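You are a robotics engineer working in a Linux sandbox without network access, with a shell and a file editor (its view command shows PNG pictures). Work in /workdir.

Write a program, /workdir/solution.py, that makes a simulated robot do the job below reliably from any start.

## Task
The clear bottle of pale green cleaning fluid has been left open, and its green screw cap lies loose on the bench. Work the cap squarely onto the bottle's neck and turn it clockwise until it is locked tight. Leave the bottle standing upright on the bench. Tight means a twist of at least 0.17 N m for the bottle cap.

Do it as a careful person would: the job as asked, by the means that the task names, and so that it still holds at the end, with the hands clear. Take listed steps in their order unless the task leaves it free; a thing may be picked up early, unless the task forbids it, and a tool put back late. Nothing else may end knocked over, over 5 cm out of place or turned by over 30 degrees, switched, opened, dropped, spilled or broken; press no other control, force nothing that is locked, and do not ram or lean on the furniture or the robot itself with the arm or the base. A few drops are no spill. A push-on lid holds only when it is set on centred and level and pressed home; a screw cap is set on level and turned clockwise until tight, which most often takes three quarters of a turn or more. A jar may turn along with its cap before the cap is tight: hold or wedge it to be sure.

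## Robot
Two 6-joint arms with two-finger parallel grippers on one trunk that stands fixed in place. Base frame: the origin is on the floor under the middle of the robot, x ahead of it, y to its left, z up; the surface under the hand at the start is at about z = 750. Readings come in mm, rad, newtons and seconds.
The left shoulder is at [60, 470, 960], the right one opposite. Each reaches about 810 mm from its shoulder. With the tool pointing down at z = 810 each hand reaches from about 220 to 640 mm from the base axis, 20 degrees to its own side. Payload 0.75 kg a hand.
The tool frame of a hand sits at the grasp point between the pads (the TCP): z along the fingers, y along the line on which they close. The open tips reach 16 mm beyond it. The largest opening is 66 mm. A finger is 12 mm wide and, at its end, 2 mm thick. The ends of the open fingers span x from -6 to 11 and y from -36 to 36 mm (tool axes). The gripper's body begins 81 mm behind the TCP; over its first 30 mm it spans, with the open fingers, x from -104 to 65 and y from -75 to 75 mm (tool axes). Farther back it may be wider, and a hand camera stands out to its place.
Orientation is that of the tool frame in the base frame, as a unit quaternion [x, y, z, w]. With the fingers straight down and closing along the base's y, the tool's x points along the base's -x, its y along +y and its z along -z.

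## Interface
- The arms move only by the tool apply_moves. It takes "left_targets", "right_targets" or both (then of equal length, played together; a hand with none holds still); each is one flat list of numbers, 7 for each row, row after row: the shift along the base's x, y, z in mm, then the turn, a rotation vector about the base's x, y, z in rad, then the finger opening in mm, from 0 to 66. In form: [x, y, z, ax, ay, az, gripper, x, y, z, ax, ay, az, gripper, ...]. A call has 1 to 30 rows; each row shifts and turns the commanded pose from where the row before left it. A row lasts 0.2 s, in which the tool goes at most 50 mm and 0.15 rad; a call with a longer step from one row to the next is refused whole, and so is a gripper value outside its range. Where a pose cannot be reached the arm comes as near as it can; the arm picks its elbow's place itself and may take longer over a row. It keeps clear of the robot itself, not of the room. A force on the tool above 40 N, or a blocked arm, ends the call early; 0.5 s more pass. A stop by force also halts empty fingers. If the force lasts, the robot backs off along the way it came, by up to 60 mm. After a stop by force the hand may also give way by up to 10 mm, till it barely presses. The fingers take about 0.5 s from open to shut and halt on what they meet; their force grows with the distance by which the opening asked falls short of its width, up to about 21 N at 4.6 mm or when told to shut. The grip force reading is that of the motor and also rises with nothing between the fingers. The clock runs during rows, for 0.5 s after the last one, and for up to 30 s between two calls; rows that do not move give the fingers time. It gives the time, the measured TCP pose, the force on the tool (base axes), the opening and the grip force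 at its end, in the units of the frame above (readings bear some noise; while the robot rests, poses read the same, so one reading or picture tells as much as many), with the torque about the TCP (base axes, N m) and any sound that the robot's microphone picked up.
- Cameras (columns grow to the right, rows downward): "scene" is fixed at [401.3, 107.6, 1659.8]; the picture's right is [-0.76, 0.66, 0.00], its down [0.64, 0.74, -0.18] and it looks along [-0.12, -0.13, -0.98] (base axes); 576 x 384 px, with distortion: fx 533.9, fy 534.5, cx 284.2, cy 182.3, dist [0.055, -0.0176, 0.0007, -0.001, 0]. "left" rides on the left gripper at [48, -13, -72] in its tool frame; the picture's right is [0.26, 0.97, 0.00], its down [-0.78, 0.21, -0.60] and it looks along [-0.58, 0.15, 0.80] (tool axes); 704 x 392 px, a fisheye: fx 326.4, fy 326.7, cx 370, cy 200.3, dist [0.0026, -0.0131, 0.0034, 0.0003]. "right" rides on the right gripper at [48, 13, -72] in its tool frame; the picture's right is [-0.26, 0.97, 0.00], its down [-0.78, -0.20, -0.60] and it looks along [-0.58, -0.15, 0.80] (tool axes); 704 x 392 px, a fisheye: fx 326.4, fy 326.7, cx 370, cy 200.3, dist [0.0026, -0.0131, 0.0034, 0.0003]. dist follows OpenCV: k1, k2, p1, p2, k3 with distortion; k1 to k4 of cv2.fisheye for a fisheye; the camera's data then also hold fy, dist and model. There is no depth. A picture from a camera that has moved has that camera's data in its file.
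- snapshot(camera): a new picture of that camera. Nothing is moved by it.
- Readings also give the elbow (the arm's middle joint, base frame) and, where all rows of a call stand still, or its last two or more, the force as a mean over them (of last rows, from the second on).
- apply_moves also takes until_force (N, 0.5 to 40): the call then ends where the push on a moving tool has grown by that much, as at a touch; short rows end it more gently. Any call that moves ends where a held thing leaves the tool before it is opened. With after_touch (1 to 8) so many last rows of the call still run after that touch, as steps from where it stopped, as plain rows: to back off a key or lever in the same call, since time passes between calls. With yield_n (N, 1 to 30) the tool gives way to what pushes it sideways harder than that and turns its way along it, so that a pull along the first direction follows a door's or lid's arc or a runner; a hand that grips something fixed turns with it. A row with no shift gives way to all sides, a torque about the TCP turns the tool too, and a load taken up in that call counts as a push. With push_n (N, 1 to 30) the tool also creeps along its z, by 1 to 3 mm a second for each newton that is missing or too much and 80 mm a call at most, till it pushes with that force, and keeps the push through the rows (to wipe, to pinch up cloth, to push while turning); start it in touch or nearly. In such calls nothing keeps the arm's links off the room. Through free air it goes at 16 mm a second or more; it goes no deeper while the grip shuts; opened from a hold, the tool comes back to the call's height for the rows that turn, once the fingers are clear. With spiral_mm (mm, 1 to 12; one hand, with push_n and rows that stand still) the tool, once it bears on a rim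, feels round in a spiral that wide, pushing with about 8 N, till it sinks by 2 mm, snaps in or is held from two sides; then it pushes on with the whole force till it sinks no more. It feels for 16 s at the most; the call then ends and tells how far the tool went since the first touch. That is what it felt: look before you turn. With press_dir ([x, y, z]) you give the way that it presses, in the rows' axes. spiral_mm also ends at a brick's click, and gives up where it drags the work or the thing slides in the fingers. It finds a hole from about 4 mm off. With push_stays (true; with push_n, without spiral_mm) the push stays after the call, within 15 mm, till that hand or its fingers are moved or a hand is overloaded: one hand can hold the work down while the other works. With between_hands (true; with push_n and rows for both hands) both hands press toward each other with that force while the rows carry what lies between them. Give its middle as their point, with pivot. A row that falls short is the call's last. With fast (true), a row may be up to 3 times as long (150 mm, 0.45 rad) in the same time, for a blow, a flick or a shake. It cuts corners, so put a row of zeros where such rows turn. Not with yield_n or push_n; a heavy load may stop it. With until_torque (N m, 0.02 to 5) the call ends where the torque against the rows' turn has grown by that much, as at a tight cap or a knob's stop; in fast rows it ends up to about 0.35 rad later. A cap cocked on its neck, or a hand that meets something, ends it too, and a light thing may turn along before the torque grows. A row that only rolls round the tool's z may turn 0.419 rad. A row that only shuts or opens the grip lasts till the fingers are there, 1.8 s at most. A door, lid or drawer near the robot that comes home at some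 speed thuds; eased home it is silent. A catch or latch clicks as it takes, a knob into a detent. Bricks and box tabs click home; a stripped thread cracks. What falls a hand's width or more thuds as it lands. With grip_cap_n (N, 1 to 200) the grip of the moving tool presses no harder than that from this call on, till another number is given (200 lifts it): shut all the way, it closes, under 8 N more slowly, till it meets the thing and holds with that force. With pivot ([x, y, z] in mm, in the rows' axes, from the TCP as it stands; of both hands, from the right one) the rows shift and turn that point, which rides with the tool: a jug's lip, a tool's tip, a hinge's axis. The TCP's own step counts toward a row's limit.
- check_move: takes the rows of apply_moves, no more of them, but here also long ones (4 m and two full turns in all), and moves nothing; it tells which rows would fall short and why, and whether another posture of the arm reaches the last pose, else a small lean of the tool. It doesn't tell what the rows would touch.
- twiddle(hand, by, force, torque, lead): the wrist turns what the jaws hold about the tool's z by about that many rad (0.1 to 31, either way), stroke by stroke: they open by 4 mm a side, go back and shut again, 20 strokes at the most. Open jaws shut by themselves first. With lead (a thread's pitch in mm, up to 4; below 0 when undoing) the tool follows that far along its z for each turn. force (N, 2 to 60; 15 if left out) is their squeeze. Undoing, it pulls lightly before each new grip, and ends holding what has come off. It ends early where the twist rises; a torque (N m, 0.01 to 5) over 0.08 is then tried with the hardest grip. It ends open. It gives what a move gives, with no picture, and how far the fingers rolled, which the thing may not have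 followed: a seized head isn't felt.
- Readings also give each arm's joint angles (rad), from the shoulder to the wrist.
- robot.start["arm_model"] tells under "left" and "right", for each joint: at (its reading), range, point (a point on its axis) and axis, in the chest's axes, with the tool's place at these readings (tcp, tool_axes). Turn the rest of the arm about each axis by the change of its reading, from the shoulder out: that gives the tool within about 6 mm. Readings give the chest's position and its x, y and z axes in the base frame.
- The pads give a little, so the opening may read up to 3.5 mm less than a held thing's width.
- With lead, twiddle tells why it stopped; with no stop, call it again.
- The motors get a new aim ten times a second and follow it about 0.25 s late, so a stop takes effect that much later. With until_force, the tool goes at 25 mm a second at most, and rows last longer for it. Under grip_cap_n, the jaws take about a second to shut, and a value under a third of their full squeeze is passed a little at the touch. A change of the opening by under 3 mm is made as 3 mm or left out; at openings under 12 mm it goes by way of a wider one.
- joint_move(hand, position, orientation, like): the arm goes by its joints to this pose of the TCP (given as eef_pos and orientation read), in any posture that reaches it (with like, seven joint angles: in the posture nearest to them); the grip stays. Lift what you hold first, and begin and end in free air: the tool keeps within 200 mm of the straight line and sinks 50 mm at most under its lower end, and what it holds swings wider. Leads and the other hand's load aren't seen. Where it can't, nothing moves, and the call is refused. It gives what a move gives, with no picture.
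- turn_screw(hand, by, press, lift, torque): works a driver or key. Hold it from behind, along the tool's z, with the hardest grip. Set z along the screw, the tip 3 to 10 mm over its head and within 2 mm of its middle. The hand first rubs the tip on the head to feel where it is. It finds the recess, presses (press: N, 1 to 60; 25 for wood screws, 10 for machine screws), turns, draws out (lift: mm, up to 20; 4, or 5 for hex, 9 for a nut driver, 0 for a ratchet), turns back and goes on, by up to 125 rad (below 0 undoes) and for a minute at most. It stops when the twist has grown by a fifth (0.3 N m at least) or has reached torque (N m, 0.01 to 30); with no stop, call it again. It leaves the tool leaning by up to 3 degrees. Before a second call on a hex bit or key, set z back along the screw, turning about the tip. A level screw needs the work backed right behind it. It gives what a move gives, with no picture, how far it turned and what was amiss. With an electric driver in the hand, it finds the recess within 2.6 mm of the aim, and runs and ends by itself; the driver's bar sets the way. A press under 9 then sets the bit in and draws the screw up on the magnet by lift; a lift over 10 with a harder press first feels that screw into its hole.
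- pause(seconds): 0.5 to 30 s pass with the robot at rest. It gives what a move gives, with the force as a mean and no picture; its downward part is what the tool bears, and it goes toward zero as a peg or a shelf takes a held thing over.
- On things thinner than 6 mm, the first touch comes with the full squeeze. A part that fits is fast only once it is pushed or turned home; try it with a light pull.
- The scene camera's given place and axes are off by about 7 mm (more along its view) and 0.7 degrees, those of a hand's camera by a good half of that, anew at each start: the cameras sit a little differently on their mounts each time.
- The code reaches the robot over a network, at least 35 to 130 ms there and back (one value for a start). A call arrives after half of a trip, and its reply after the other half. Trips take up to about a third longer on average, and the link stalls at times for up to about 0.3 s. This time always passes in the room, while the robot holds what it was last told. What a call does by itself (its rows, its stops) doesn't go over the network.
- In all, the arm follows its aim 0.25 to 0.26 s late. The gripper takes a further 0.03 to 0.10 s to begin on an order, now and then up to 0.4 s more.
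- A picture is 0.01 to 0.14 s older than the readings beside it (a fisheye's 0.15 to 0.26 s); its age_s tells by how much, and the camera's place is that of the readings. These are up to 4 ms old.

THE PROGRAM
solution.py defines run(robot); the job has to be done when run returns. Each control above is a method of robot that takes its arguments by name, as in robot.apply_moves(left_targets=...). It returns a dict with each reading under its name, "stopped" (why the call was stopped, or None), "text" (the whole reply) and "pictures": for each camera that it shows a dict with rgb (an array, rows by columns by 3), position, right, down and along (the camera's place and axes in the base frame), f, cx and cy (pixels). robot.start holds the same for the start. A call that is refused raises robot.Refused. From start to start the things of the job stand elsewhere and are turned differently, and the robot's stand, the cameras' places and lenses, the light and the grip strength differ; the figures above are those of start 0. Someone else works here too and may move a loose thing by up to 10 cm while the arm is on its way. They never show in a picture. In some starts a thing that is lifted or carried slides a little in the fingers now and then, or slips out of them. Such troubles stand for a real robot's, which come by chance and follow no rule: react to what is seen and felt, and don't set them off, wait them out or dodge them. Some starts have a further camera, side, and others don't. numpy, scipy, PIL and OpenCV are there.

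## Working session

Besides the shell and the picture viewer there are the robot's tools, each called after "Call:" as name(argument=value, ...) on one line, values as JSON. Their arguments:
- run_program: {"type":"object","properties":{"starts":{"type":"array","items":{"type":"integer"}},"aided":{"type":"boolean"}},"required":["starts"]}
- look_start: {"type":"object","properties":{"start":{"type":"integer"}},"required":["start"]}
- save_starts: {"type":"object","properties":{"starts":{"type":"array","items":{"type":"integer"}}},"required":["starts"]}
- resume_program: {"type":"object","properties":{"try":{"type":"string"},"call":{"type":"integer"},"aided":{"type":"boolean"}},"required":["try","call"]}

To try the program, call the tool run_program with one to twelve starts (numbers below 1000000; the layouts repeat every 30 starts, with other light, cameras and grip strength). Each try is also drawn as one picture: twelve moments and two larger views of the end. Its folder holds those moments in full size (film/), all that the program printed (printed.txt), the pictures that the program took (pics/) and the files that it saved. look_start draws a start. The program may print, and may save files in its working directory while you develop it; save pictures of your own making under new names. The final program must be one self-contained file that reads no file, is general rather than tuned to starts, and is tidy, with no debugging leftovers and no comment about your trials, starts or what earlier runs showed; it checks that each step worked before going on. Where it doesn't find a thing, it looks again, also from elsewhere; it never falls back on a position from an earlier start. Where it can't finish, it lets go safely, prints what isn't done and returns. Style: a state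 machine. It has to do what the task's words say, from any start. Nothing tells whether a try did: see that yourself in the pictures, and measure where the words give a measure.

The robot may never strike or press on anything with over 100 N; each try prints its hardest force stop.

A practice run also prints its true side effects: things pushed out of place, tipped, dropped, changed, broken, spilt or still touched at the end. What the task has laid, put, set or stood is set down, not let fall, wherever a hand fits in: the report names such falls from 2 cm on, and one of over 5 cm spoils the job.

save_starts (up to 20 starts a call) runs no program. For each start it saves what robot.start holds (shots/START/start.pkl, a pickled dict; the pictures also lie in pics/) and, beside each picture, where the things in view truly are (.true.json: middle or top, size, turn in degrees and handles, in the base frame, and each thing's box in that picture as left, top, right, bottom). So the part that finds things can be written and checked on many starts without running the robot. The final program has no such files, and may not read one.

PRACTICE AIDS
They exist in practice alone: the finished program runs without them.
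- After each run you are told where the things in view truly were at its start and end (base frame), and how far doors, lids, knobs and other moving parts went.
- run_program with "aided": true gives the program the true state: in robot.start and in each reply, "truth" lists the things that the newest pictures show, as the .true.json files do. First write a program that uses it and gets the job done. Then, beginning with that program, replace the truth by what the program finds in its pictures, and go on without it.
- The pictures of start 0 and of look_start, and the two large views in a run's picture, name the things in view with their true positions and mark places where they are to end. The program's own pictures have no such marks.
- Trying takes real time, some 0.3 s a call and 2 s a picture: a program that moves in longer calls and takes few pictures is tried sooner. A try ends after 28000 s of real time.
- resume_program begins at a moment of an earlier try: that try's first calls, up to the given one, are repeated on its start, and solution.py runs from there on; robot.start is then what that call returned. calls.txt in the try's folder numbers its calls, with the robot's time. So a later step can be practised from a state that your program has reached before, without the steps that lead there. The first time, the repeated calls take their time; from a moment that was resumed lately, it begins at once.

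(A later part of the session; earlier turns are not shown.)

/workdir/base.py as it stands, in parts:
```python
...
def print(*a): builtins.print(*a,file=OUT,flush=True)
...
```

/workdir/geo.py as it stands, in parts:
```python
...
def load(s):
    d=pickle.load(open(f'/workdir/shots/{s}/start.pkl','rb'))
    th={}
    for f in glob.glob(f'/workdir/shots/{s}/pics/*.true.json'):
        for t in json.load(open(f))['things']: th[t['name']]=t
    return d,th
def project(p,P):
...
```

```bash
cd /workdir; cat > fit.py <<'E'
from geo import *
import sys
from scipy.spatial.transform import Rotation as Rot
from scipy.optimize import least_squares
np.set_printoptions(suppress=True,linewidth=200)
J=[0,1,3,4,5,6]
def fk(m,q):
    R=np.eye(3);t=np.zeros(3);ax=[];pt=[]
    for j,a in zip(J,q):
        w=np.array(m['axis'][j]);w=w/np.linalg.norm(w);p=np.array(m['point'][j])+[0,0,960]
        ax.append(R@w);pt.append(R@p+t)
        S=Rot.from_rotvec(w*(a-m['at'][j])).as_matrix();t=t+R@(p-S@p);R=R@S
    T=Rot.from_matrix(np.array(m['tool_axes']).T).as_matrix()
    return R@(np.array(m['tcp'])+[0,0,960])+t,R@T,np.array(ax),np.array(pt)
def grav(m,q):
    p,R,ax,pt=fk(m,q)
    ms=[(2,.79,pt[1]+.7*(pt[2]-pt[1])),(3,.32,pt[2]+.5*(pt[3]-pt[2])),(4,.41,pt[3]+.5*(pt[4]-pt[3])),(5,.115,pt[4]+.047/.2*(p-pt[4])),(6,.6,p+R@[-12,0,-95])]
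    tau=np.zeros(6)
    for k,M,c in ms:
        for j in range(k): tau[j]+=ax[j]@np.cross((c-pt[j])/1000,[0,0,-9.81*M])
    return tau
if __name__=='__main__':
 for run in sys.argv[1:]:
  for h in('right','left'):
    V,T,R,C,R0,C0,X,cnt,m,truth=pickle.load(open(f'{run}/sfm_{h}.pkl','rb'))
    ok=np.where(cnt>80)[0]
    Q=np.array([v['o'][h+'_joint angles'] for v in V])[:,J];F=[fk(m,q) for q in Q];G=np.array([grav(m,q) for q in Q]);S=np.tanh(np.array([v['dq'] for v in V])[:,J]/.003)
    e=np.array([np.linalg.norm(F[i][0]-V[i]['o'][h+'_eef_pos']) for i in ok]);print(run,h,'fk err',e.max().round(2))
    for name,use in(('offs',(0,0,0)),('+grav',(1,0,0)),('+sgn(grav)',(0,1,0)),('+dir',(0,0,1)),('all',(1,1,1))):
        def res(x):
            r=[];Rg=Rot.from_rotvec(x[12:15])
            for i in ok:
                dq=x[:6]+use[0]*x[19:25]*G[i]+use[1]*x[25:31]*np.tanh(G[i]/.01)+use[2]*x[31:37]*S[i]
                p,Rt,_,_=fk(m,Q[i]+dq);p0,Rt0=F[i][:2]
                Rc=Rt@Rot.from_rotvec(x[6:9]).as_matrix()@Rt0.T@R0[i].as_matrix();c=p+Rt@(Rt0.T@(C0[i]-p0)+x[9:12])
                c=Rg.apply(c-C0.mean(0))*(1+x[18])+C0.mean(0)+x[15:18]
                r.append(np.r_[(Rg*Rot.from_matrix(Rc)*R[i].inv()).as_rotvec(degrees=True)/.1,(c-C[i])/.6])
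            return np.r_[np.ravel(r),x[:6]/.03,x[6:9]/.006,x[9:12]/3,x[19:]/.02]
        f=least_squares(res,np.zeros(37),x_scale=np.r_[[.01]*9,[3]*3,[.01]*3,[3]*3,[.01]*19]);x=f.x
        r=f.fun[:6*len(ok)].reshape(-1,6)
        print('  %-10s rms %.2f deg %.2f mm'%(name,r[:,:3].std()*.1,r[:,3:].std()*.6),'dq',np.degrees(x[:6]).round(1),'cam',np.degrees(x[6:9]).round(1),x[9:12].round(1),*[np.degrees(x[19+6*k:25+6*k]).round(2) for k in range(3) if use[k]])
E
OMP_NUM_THREADS=1 python3 fit.py runs/004_start16 runs/004_start0 runs/004_start3
```

```text
runs/004_start16 right fk err 0.88
  offs       rms 0.04 deg 0.40 mm dq [-0.   0.4  0.1  5.8  0.2 -3.2] cam [ 0.  -0.3 -0.2] [-2.1  3.1 -3. ]
  +grav      rms 0.04 deg 0.39 mm dq [-0.   0.6  0.2  5.8  0.2 -3.1] cam [ 0.  -0.3 -0.2] [-2.   3.1 -3. ] [-0.   -0.01 -0.06  0.01 -0.11  0.23]
  +sgn(grav) rms 0.04 deg 0.40 mm dq [ 0.   0.3  0.   5.8  0.2 -3.2] cam [ 0.  -0.3 -0.2] [-2.1  3.1 -2.9] [ 0.    0.13  0.02  0.    0.05 -0.01]
  +dir       rms 0.04 deg 0.39 mm dq [-0.   0.4  0.   5.8  0.2 -3.2] cam [ 0.  -0.3 -0.2] [-2.1  3.2 -3. ] [-0.02 -0.01 -0.01 -0.01 -0.   -0.  ]
  all        rms 0.04 deg 0.38 mm dq [ 0.   0.4  0.1  5.8  0.2 -3.2] cam [ 0.  -0.3 -0.2] [-2.1  3.2 -3.1] [ 0.   -0.02 -0.05  0.   -0.08  0.32] [ 0.    0.19  0.04 -0.    0.06 -0.  ] [-0.02 -0.   -0.01 -0.01 -0.   -0.  ]
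runs/004_start16 left fk err 1.21
  offs       rms 0.07 deg 0.45 mm dq [-0.  -0.8 -0.  -0.6 -1.2 -0.2] cam [-0.1 -0.2  0.1] [ 2.5 -4.6 -6.7]
  +grav      rms 0.07 deg 0.43 mm dq [-0.  -1.1  0.2 -0.6 -1.2 -0.2] cam [-0.1 -0.2  0.1] [ 2.5 -4.5 -6.7] [-0.    0.03 -0.03 -0.01  0.16 -0.12]
  +sgn(grav) rms 0.07 deg 0.45 mm dq [-0.  -0.6 -0.  -0.6 -0.8 -0.2] cam [-0.1 -0.3  0.1] [ 2.4 -4.6 -6.7] [ 0.   -0.26 -0.    0.02 -0.36 -0.03]
  +dir       rms 0.07 deg 0.45 mm dq [ 0.  -0.8  0.  -0.6 -1.2 -0.2] cam [-0.1 -0.2  0.1] [ 2.5 -4.6 -6.6] [-0.    0.02  0.01  0.02 -0.01  0.  ]
  all        rms 0.07 deg 0.43 mm dq [-0.  -0.7  0.2 -0.6 -0.8 -0.2] cam [-0.1 -0.3  0.1] [ 2.5 -4.6 -6.6] [-0.    0.03 -0.02  0.17  0.15  0.07] [-0.   -0.33  0.08  0.03 -0.35 -0.06] [ 0.01  0.01  0.    0.03 -0.01  0.01]
runs/004_start0 right fk err 1.02
  offs       rms 0.05 deg 0.36 mm dq [ 0.  -0.1 -0.4 -0.7 -0.4  2. ] cam [ 0.  -0.4  0.1] [ 1.5 -1.2  0.5]
  +grav      rms 0.05 deg 0.35 mm dq [-0.   0.  -0.3 -0.7 -0.4  2. ] cam [ 0.  -0.4  0.1] [ 1.6 -1.2  0.3] [-0.   -0.01 -0.04 -0.3  -0.07 -0.27]
  +sgn(grav) rms 0.05 deg 0.36 mm dq [ 0.  -0.  -0.3 -0.7 -0.3  2. ] cam [ 0.  -0.4  0.1] [ 1.5 -1.2  0.5] [ 0.   -0.02 -0.12 -0.01 -0.17 -0.05]
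  +dir       rms 0.05 deg 0.35 mm dq [ 0.  -0.  -0.4 -0.7 -0.4  2. ] cam [ 0.  -0.4  0.1] [ 1.5 -1.1  0.5] [-0.01 -0.01 -0.01 -0.    0.   -0.  ]
  all        rms 0.05 deg 0.35 mm dq [ 0.   0.  -0.2 -0.6 -0.3  2. ] cam [ 0.  -0.4  0.1] [ 1.5 -1.2  0.3] [-0.   -0.01 -0.04 -0.31 -0.07 -0.05] [-0.    0.02 -0.11 -0.   -0.15 -0.03] [-0.01 -0.01 -0.01 -0.01 -0.   -0.  ]
runs/004_start0 left fk err 1.05
  offs       rms 0.17 deg 0.61 mm dq [-0.  -0.4 -0.5 -1.8  2.4  2.6] cam [-0.5 -0.  -0.1] [-6.3  0.9  5.9]
  +grav      rms 0.17 deg 0.61 mm dq [-0.  -0.6 -0.6 -1.8  2.5  2.7] cam [-0.5 -0.  -0.1] [-6.3  1.   5.7] [-0.    0.01  0.03 -0.25 -0.15 -0.27]
  +sgn(grav) rms 0.17 deg 0.61 mm dq [ 0.  -0.3 -0.3 -1.8  2.8  2.6] cam [-0.5 -0.  -0.1] [-6.2  1.   5.9] [-0.   -0.13 -0.15 -0.05 -0.34  0.02]
  +dir       rms 0.17 deg 0.59 mm dq [ 0.  -0.5 -0.4 -1.9  2.4  2.6] cam [-0.5 -0.1 -0.1] [-6.3  1.1  5.9] [ 0.02  0.01 -0.03  0.02 -0.01  0.03]
  all        rms 0.17 deg 0.59 mm dq [ 0.  -0.4 -0.4 -1.8  2.6  2.6] cam [-0.5 -0.  -0.1] [-6.2  1.   5.7] [-0.    0.01  0.05  0.09 -0.16 -0.26] [ 0.   -0.19 -0.2  -0.05 -0.13 -0.03] [ 0.02  0.01 -0.02  0.02 -0.02  0.04]
runs/004_start3 right fk err 0.96
  offs       rms 0.05 deg 0.45 mm dq [ 0.   0.2 -0.7  3.5  3.4 -0.6] cam [-0.1 -0.1 -0. ] [-0.1 -0.1 -1.8]
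  +grav      rms 0.05 deg 0.44 mm dq [ 0.   0.2 -0.4  3.6  3.4 -0.6] cam [-0.  -0.1 -0. ] [-0.1 -0.1 -1.8] [-0.    0.   -0.09 -0.2  -0.02  0.33]
  +sgn(grav) rms 0.05 deg 0.44 mm dq [-0.   0.1 -0.5  3.5  2.3 -0.7] cam [-0.  -0.1 -0. ] [-0.1 -0.1 -1.9] [-0.    0.07 -0.21 -0.02  1.04  0.05]
  +dir       rms 0.05 deg 0.43 mm dq [-0.   0.3 -0.7  3.5  3.4 -0.6] cam [-0.1 -0.1 -0. ] [-0.2  0.  -2. ] [-0.02 -0.02 -0.03  0.   -0.03 -0.02]
  all        rms 0.05 deg 0.42 mm dq [-0.   0.2 -0.3  3.5  2.4 -0.7] cam [-0.1 -0.1 -0. ] [-0.1  0.1 -2.2] [-0.    0.   -0.08 -0.04 -0.08 -0.01] [ 0.    0.07 -0.14 -0.01  1.06  0.06] [-0.02 -0.02 -0.03 -0.   -0.03 -0.02]
runs/004_start3 left fk err 0.85
  offs       rms 0.08 deg 0.50 mm dq [ 0.  -0.8 -0.2 -1.7 -0.8  0.7] cam [ 0.2 -0.2 -0. ] [-1.1  0.7 -0.8]
  +grav      rms 0.08 deg 0.51 mm dq [-0.  -0.6 -0.2 -1.7 -0.9  0.7] cam [ 0.2 -0.2 -0. ] [-1.1  0.7 -0.8] [-0.   -0.02 -0.03 -0.04 -0.03 -0.12]
  +sgn(grav) rms 0.08 deg 0.50 mm dq [ 0.  -0.6 -0.2 -1.7 -0.7  0.7] cam [ 0.2 -0.2 -0. ] [-1.1  0.7 -0.8] [-0.   -0.25 -0.08  0.02 -0.14 -0.02]
  +dir       rms 0.08 deg 0.47 mm dq [-0.  -0.8 -0.2 -1.7 -0.8  0.7] cam [ 0.2 -0.2 -0. ] [-1.2  0.8 -1. ] [ 0.   -0.02 -0.06  0.   -0.04 -0.01]
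  all        rms 0.08 deg 0.48 mm dq [ 0.  -0.5  0.  -1.7 -0.8  0.7] cam [ 0.2 -0.3 -0. ] [-1.2  0.8 -0.9] [-0.   -0.02 -0.07 -0.3  -0.   -0.07] [-0.   -0.22  0.01  0.04 -0.09 -0.  ] [ 0.   -0.02 -0.06  0.01 -0.04 -0.01]
```

```bash
cd /workdir; cat > lag.py <<'E'
from fit import *
def jac(m,q):
    p,R,ax,pt=fk(m,q);return p,R,np.r_[np.cross(ax,p-pt).T,ax.T]
def ik(m,P,RR,q):
    q=q.copy()
    for _ in range(20):
        p,R,Jm=jac(m,q);q+=np.linalg.solve(Jm,np.r_[P-p,(RR*Rot.from_matrix(R).inv()).as_rotvec()])
    return q
for run in sys.argv[1:]:
    L=pickle.load(open(run+'/log.pkl','rb'));s=L[0][1]
    for h in('right','left'):
        m=s['arm_model'][h];P=np.array(s[h+'_eef_pos']);RR=Rot.from_quat(s[h+'_orientation']);E=[];Tq=[];G=[]
        for tag,o in L:
            if tag=='move' and o['cmd'][0]==h:
                P=P+o['cmd'][1];RR=Rot.from_rotvec(o['cmd'][2])*RR;q=np.array(o[h+'_joint angles'])[J]
                if abs(q[4])<.5: continue
                q=ik(m,np.array(o[h+'_eef_pos']),Rot.from_quat(o[h+'_orientation']),q)
                E.append(ik(m,P,RR,q)-q);Jm=jac(m,q)[2];Tq.append(Jm.T@np.r_[np.array(o[h+'_wrist_force'])/1000,o[h+'_moment']]);G.append(grav(m,q))
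        E,Tq,G=map(np.array,(E,Tq,G))
        print(run,h)
        for j in range(6):
            A=np.c_[Tq[:,j],G[:,j]*(j in(1,2,4)),np.ones(len(E))];c=np.linalg.lstsq(A,E[:,j],rcond=None)[0]
            print('  j',j,'lag mrad %.1f..%.1f'%(E[:,j].min()*1e3,E[:,j].max()*1e3),'tau %.2f..%.2f'%(Tq[:,j].min(),Tq[:,j].max()),'k=%.1f'%(-1/c[0]),'grav %.1f off %.1f'%(c[1]*1e3,c[2]*1e3),'res %.2f'%((A@c-E[:,j]).std()*1e3))
E
python3 lag.py runs/004_start16 runs/004_start0
```

```text
runs/004_start16 right
  j 0 lag mrad -15.8..11.2 tau -1.21..1.25 k=151.8 grav 0.0 off -3.1 res 5.66
  j 1 lag mrad -23.1..22.7 tau -2.41..3.64 k=317.0 grav 9.8 off -55.2 res 11.51
  j 2 lag mrad -19.7..21.2 tau -5.05..6.21 k=735.8 grav 14.0 off -48.3 res 8.25
  j 3 lag mrad -35.2..28.8 tau -0.30..0.44 k=984.0 grav 0.0 off 3.4 res 15.76
  j 4 lag mrad -33.7..9.9 tau -3.59..3.80 k=-2234.6 grav 0.2 off -5.7 res 9.72
  j 5 lag mrad -29.0..30.6 tau -0.18..0.14 k=-17.9 grav 0.0 off -7.1 res 13.06
runs/004_start16 left
  j 0 lag mrad -9.5..14.2 tau -0.80..0.90 k=95.4 grav 0.0 off 1.4 res 5.65
  j 1 lag mrad -30.8..18.4 tau -3.17..3.86 k=-704.8 grav 6.3 off -46.0 res 14.64
  j 2 lag mrad -18.7..15.8 tau -5.62..7.02 k=749.4 grav -8.7 off 28.4 res 5.83
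  j 3 lag mrad -33.9..39.1 tau -0.41..0.28 k=-49.5 grav 0.0 off -1.0 res 17.27
  j 4 lag mrad -14.8..12.1 tau -4.03..4.92 k=-1145.6 grav -9.5 off 1.3 res 5.59
  j 5 lag mrad -29.2..39.0 tau -0.08..0.08 k=183.5 grav 0.0 off 1.5 res 14.55
runs/004_start0 right
  j 0 lag mrad -17.1..11.7 tau -0.84..0.77 k=195.9 grav 0.0 off -0.5 res 6.79
  j 1 lag mrad -22.8..25.5 tau -2.55..3.84 k=306.4 grav 7.5 off -39.1 res 12.34
  j 2 lag mrad -21.7..12.7 tau -5.15..6.40 k=667.7 grav 18.1 off -65.3 res 5.65
  j 3 lag mrad -31.9..33.6 tau -0.27..0.26 k=-55.2 grav 0.0 off 2.7 res 16.56
  j 4 lag mrad -23.9..9.9 tau -3.73..4.03 k=-1505.9 grav 3.5 off -6.4 res 7.80
  j 5 lag mrad -28.9..39.7 tau -0.10..0.08 k=-36.3 grav 0.0 off -0.5 res 15.97
runs/004_start0 left
  j 0 lag mrad -11.5..13.4 tau -1.20..0.95 k=167.2 grav 0.0 off 3.5 res 5.93
  j 1 lag mrad -29.9..18.1 tau -3.93..3.35 k=-526.2 grav 7.7 off -53.0 res 14.32
  j 2 lag mrad -21.8..12.0 tau -6.65..7.29 k=743.7 grav 7.7 off -35.6 res 4.85
  j 3 lag mrad -37.6..48.5 tau -0.39..0.17 k=-180.9 grav 0.0 off -4.8 res 17.60
  j 4 lag mrad -15.0..11.5 tau -4.33..5.45 k=-1919.5 grav -20.0 off 6.2 res 5.87
  j 5 lag mrad -33.5..41.0 tau -0.10..0.06 k=20.5 grav 0.0 off 5.0 res 13.69
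```

```bash
cd /workdir; cat > lag2.py <<'E'
import sys
run=sys.argv[1];sys.argv=sys.argv[:1]
from lag import *
L=pickle.load(open(run+'/log.pkl','rb'));s=L[0][1]
for h in('right',):
    m=s['arm_model'][h];P=np.array(s[h+'_eef_pos']);RR=Rot.from_quat(s[h+'_orientation']);qc0=np.array(m['at'])[J];q0=qc0;k=0
    for tag,o in L:
        if tag=='move' and o['cmd'][0]==h:
            P=P+o['cmd'][1];RR=Rot.from_rotvec(o['cmd'][2])*RR;q=np.array(o[h+'_joint angles'])[J]
            q=ik(m,np.array(o[h+'_eef_pos']),Rot.from_quat(o[h+'_orientation']),q);qc=ik(m,P,RR,q)
            f=lambda v:' '.join('%5.0f'%(x*1e3) for x in v)
            print(o['cmd'][3],'\tdcmd',f(qc-qc0),'| lag',f(qc-q),'| pos lag',(P-o[h+'_eef_pos']).round(0));qc0=qc;q0=q;k+=1
            if k>20:break
E
python3 lag2.py runs/004_start16
```

```text
6 	dcmd   -58   203   295   215  -802  -657 | lag    -2    16    -8   -14    -0     8 | pos lag [ 3. -1. -5.]
9 	dcmd   -85   -35  -215  -236   495  1231 | lag    -6     1   -16     8     3    -5 | pos lag [4. 2. 4.]
1 	dcmd     2   -17    -6     4    -2     2 | lag    -3   -17   -17    11    -0   -10 | pos lag [ 3.  4. 13.]
7 	dcmd   135  -141   403    46  -655  -680 | lag     4   -13    -7    -6     3    -0 | pos lag [1. 3. 8.]
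10 	dcmd   -44  -163  -100  -103   500  1353 | lag   -14   -21     5    25   -22   -20 | pos lag [2. 1. 7.]
1 	dcmd   -28   -18    31    49   -46   -34 | lag   -16   -23    21    29   -25   -29 | pos lag [-0. -2.  3.]
3 	dcmd     2   219  -106   -72  -295    37 | lag    -9     2    10    22   -34   -23 | pos lag [ 3.  1. -2.]
4 	dcmd  -126  -103    51   171   340  -678 | lag    -8   -12    -4    17     8   -19 | pos lag [ 0. -0.  6.]
1 	dcmd     5   -18    -6   -11    23     7 | lag    -5   -16    -8    11    -0   -14 | pos lag [2. 2. 9.]
3 	dcmd   220    64     1  -126   -60   604 | lag    -7     8    -1    19   -17   -18 | pos lag [ 1.  3. -3.]
4 	dcmd  -177   -57  -102    89    96  -651 | lag    -7   -21    -2    18    -8   -19 | pos lag [ 1.  1. 10.]
1 	dcmd    -1   -34     5    -3    -5    -2 | lag    -8   -20     2    15    -5   -17 | pos lag [ 0. -1.  8.]
3 	dcmd   126    12   125   166  -296  -290 | lag    -8    -3     2    22    -6   -29 | pos lag [1. 0. 2.]
5 	dcmd  -106    12  -156  -175   557  -551 | lag     0     9    -3    -9    -1    -5 | pos lag [ 2. -0. -2.]
1 	dcmd     9     7     4   -25    -7    14 | lag     5    15     2    -7    -4     6 | pos lag [ 0.  1. -6.]
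2 	dcmd   -29    18   113     5  -148  -232 | lag     0    15     4    -7    -8    -1 | pos lag [ 1. -1. -7.]
4 	dcmd    53   -66    53   258  -343   -53 | lag     5   -18    10   -11   -10     5 | pos lag [-1. -1.  5.]
1 	dcmd     6   -31     6    -5    -4     9 | lag     6   -22    15   -12   -12    11 | pos lag [-2. -2.  4.]
13 	dcmd   -28   274  -311  -311   333  1911 | lag   -14    -0    14    22   -25   -13 | pos lag [ 2. -1. -4.]
12 	dcmd    68   183  -304    64   180 -1592 | lag     0    15   -18    -3     8   -10 | pos lag [ 2.  2. -2.]
1 	dcmd     8    -5     3   -13   -13    -7 | lag     2     9    -7    -7    -4     1 | pos lag [ 2.  2. -2.]
```

```bash
cd /workdir; cat > tips.py <<'E'
from geo import *
from fit import *
ims=[]
for run,h,rot,tr in [('004_start16','right',[0,-.3,-.2],[-2.1,3.1,-3]),('004_start0','right',[0,-.4,.1],[1.5,-1.2,.5]),('004_start3','right',[-.1,-.1,0],[-.1,-.1,-1.8]),('004_start16','left',[-.1,-.2,.1],[2.5,-4.6,-6.7]),('004_start0','left',[-.5,0,-.1],[-6.3,.9,5.9]),('004_start3','left',[.2,-.2,0],[-1.1,.7,-.8])]:
    V=pickle.load(open(f'runs/{run}/sfm_{h}.pkl','rb'))[0]
    im=np.max([v['p']['rgb'] for v in V],0)[:,:,::-1].copy();o=V[0]['o'];p=dict(V[0]['p']);Rt=Rot.from_quat(o[h+'_orientation'])
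    for k in('right','down','along'):p[k]=Rot.from_rotvec(rot,degrees=True).apply(Rt.inv().apply(p[k]))
    p['position']=Rt.inv().apply(p['position']-o[h+'_eef_pos'])+tr
    col=[]
    for sy in(-1,1):
        u=project(p,[0,33*sy,12])[0].astype(int)-30;K=5
        cr=cv2.resize(im[u[1]:u[1]+60,u[0]:u[0]+60],None,fx=K,fy=K,interpolation=cv2.INTER_CUBIC)
        for P,c in [([0,33*sy,16],(0,0,255)),([4,33*sy,16],(0,255,0)),([-4,33*sy,16],(255,0,0)),([0,33*sy,0],(0,255,255))]:
            q=(project(p,P)[0]-u+.5)*K;cv2.circle(cr,(int(q[0]),int(q[1])),3,c,-1)
        col.append(cr)
    ims.append(np.vstack(col))
cv2.imwrite('pics/v.png',np.hstack(ims))
E
python3 tips.py
```

```text
(no output)
```

View /workdir/pics/v.png

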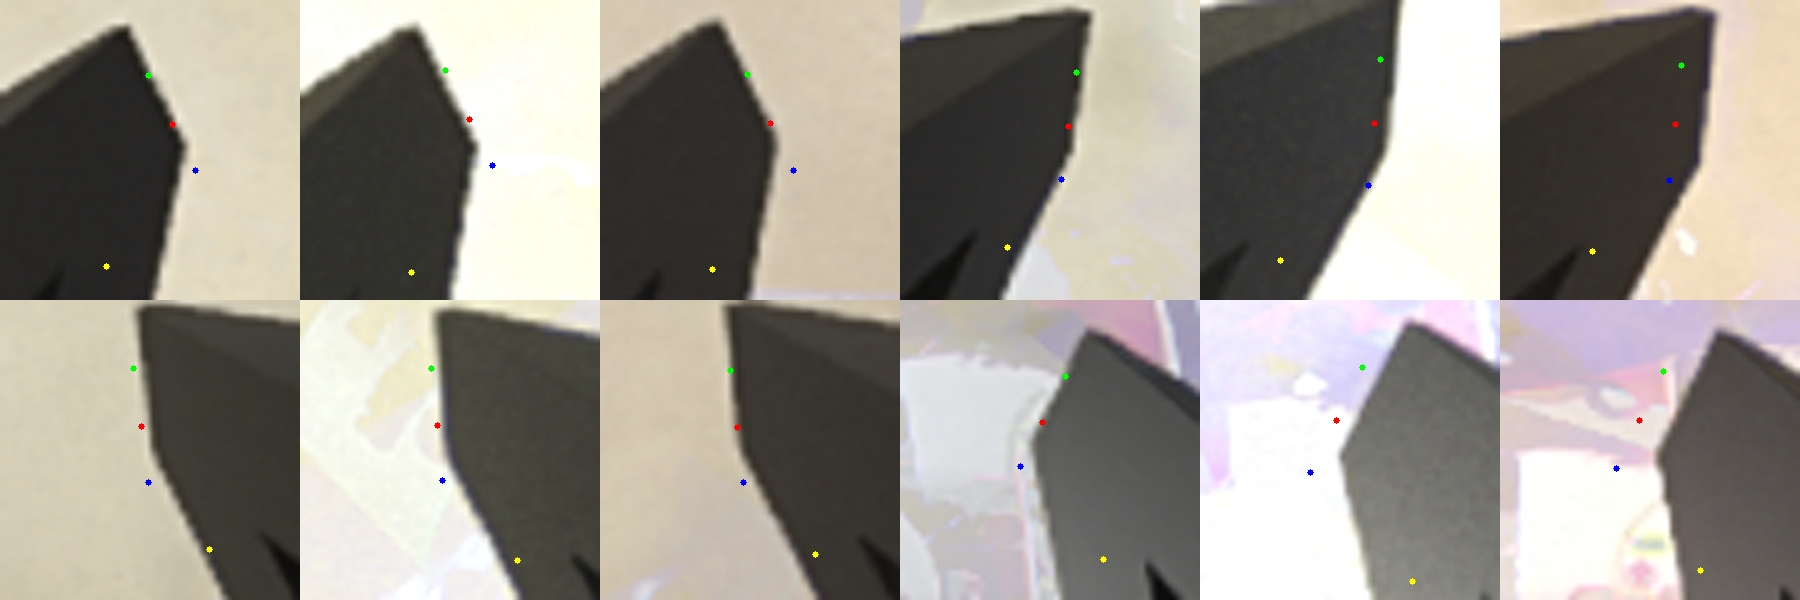

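```bash
cd /workdir; cat > tips2.py <<'E'
from geo import *
from fit import *
for run,h,rot,tr in [('004_start16','right',[0,-.3,-.2],[-2.1,3.1,-3]),('004_start0','right',[0,-.4,.1],[1.5,-1.2,.5]),('004_start3','right',[-.1,-.1,0],[-.1,-.1,-1.8]),('004_start16','left',[-.1,-.2,.1],[2.5,-4.6,-6.7])]:
    V=pickle.load(open(f'runs/{run}/sfm_{h}.pkl','rb'))[0]
    im=np.percentile([v['p']['rgb'].max(2) for v in V],75,axis=0);o=V[0]['o'];p=dict(V[0]['p']);Rt=Rot.from_quat(o[h+'_orientation'])
    for k in('right','down','along'):p[k]=Rot.from_rotvec(rot,degrees=True).apply(Rt.inv().apply(p[k]))
    p['position']=Rt.inv().apply(p['position']-o[h+'_eef_pos'])+tr
    from scipy.ndimage import map_coordinates as mc
    def cross(P):
        u=project(p,P);g=mc(im,u.T[::-1],order=1);t=(g[:10].mean()+g[-10:].mean())/2;return P[np.argmax(g>t)]
    for sy in(-1,1):
        out=[]
        for z in(13,8,0,-8,-16):
            x0=-2-(16-z)*.2;out.append(cross(np.array([[x,33*sy,z] for x in np.arange(x0+8,x0-10,-.05)]))[0])
        for x in(0,3,6): out.append(cross(np.array([[x,33*sy,z] for z in np.arange(10,23,.05)]))[2])
        for z in(12,4,-4): out.append(cross(np.array([[x,38*sy,z] for x in np.arange(4,22,.05)]))[0])
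        print(run,h,sy,np.round(out,1))
E
python3 tips2.py
```

```text
004_start16 right -1 [-3.  -4.  -5.7 -7.5 -9.2 16.4 16.4 16.5  8.4 10.7 13.1]
004_start16 right 1 [-1.  -1.  -1.4 -1.8 -2.2 13.6 12.8 13.2  8.4 11.2 14. ]
004_start0 right -1 [-2.2 -3.4 -4.8 -6.5 -8.1 15.4 15.3 15.4  8.1 10.8 13.6]
004_start0 right 1 [-1.7 -2.  -2.7 -3.4 -4.  14.7 14.2 13.9  8.  11.  14.1]
004_start3 right -1 [-2.  -3.  -4.7 -6.4 -7.9 15.8 15.9 15.9  8.8 11.3 13.9]
004_start3 right 1 [-1.8 -2.3 -3.2 -3.9 -4.5 16.4 16.1 15.6  8.6 11.4 14.2]
004_start16 left -1 [-3.3 -3.3 -3.6 -3.5 -3.6 19.4 18.7 18.7  8.1 11.2 14.2]
004_start16 left 1 [-2.8 -3.7 -5.5 -7.3 -9.  16.4 16.  16.2  8.4 10.8 13.2]
```

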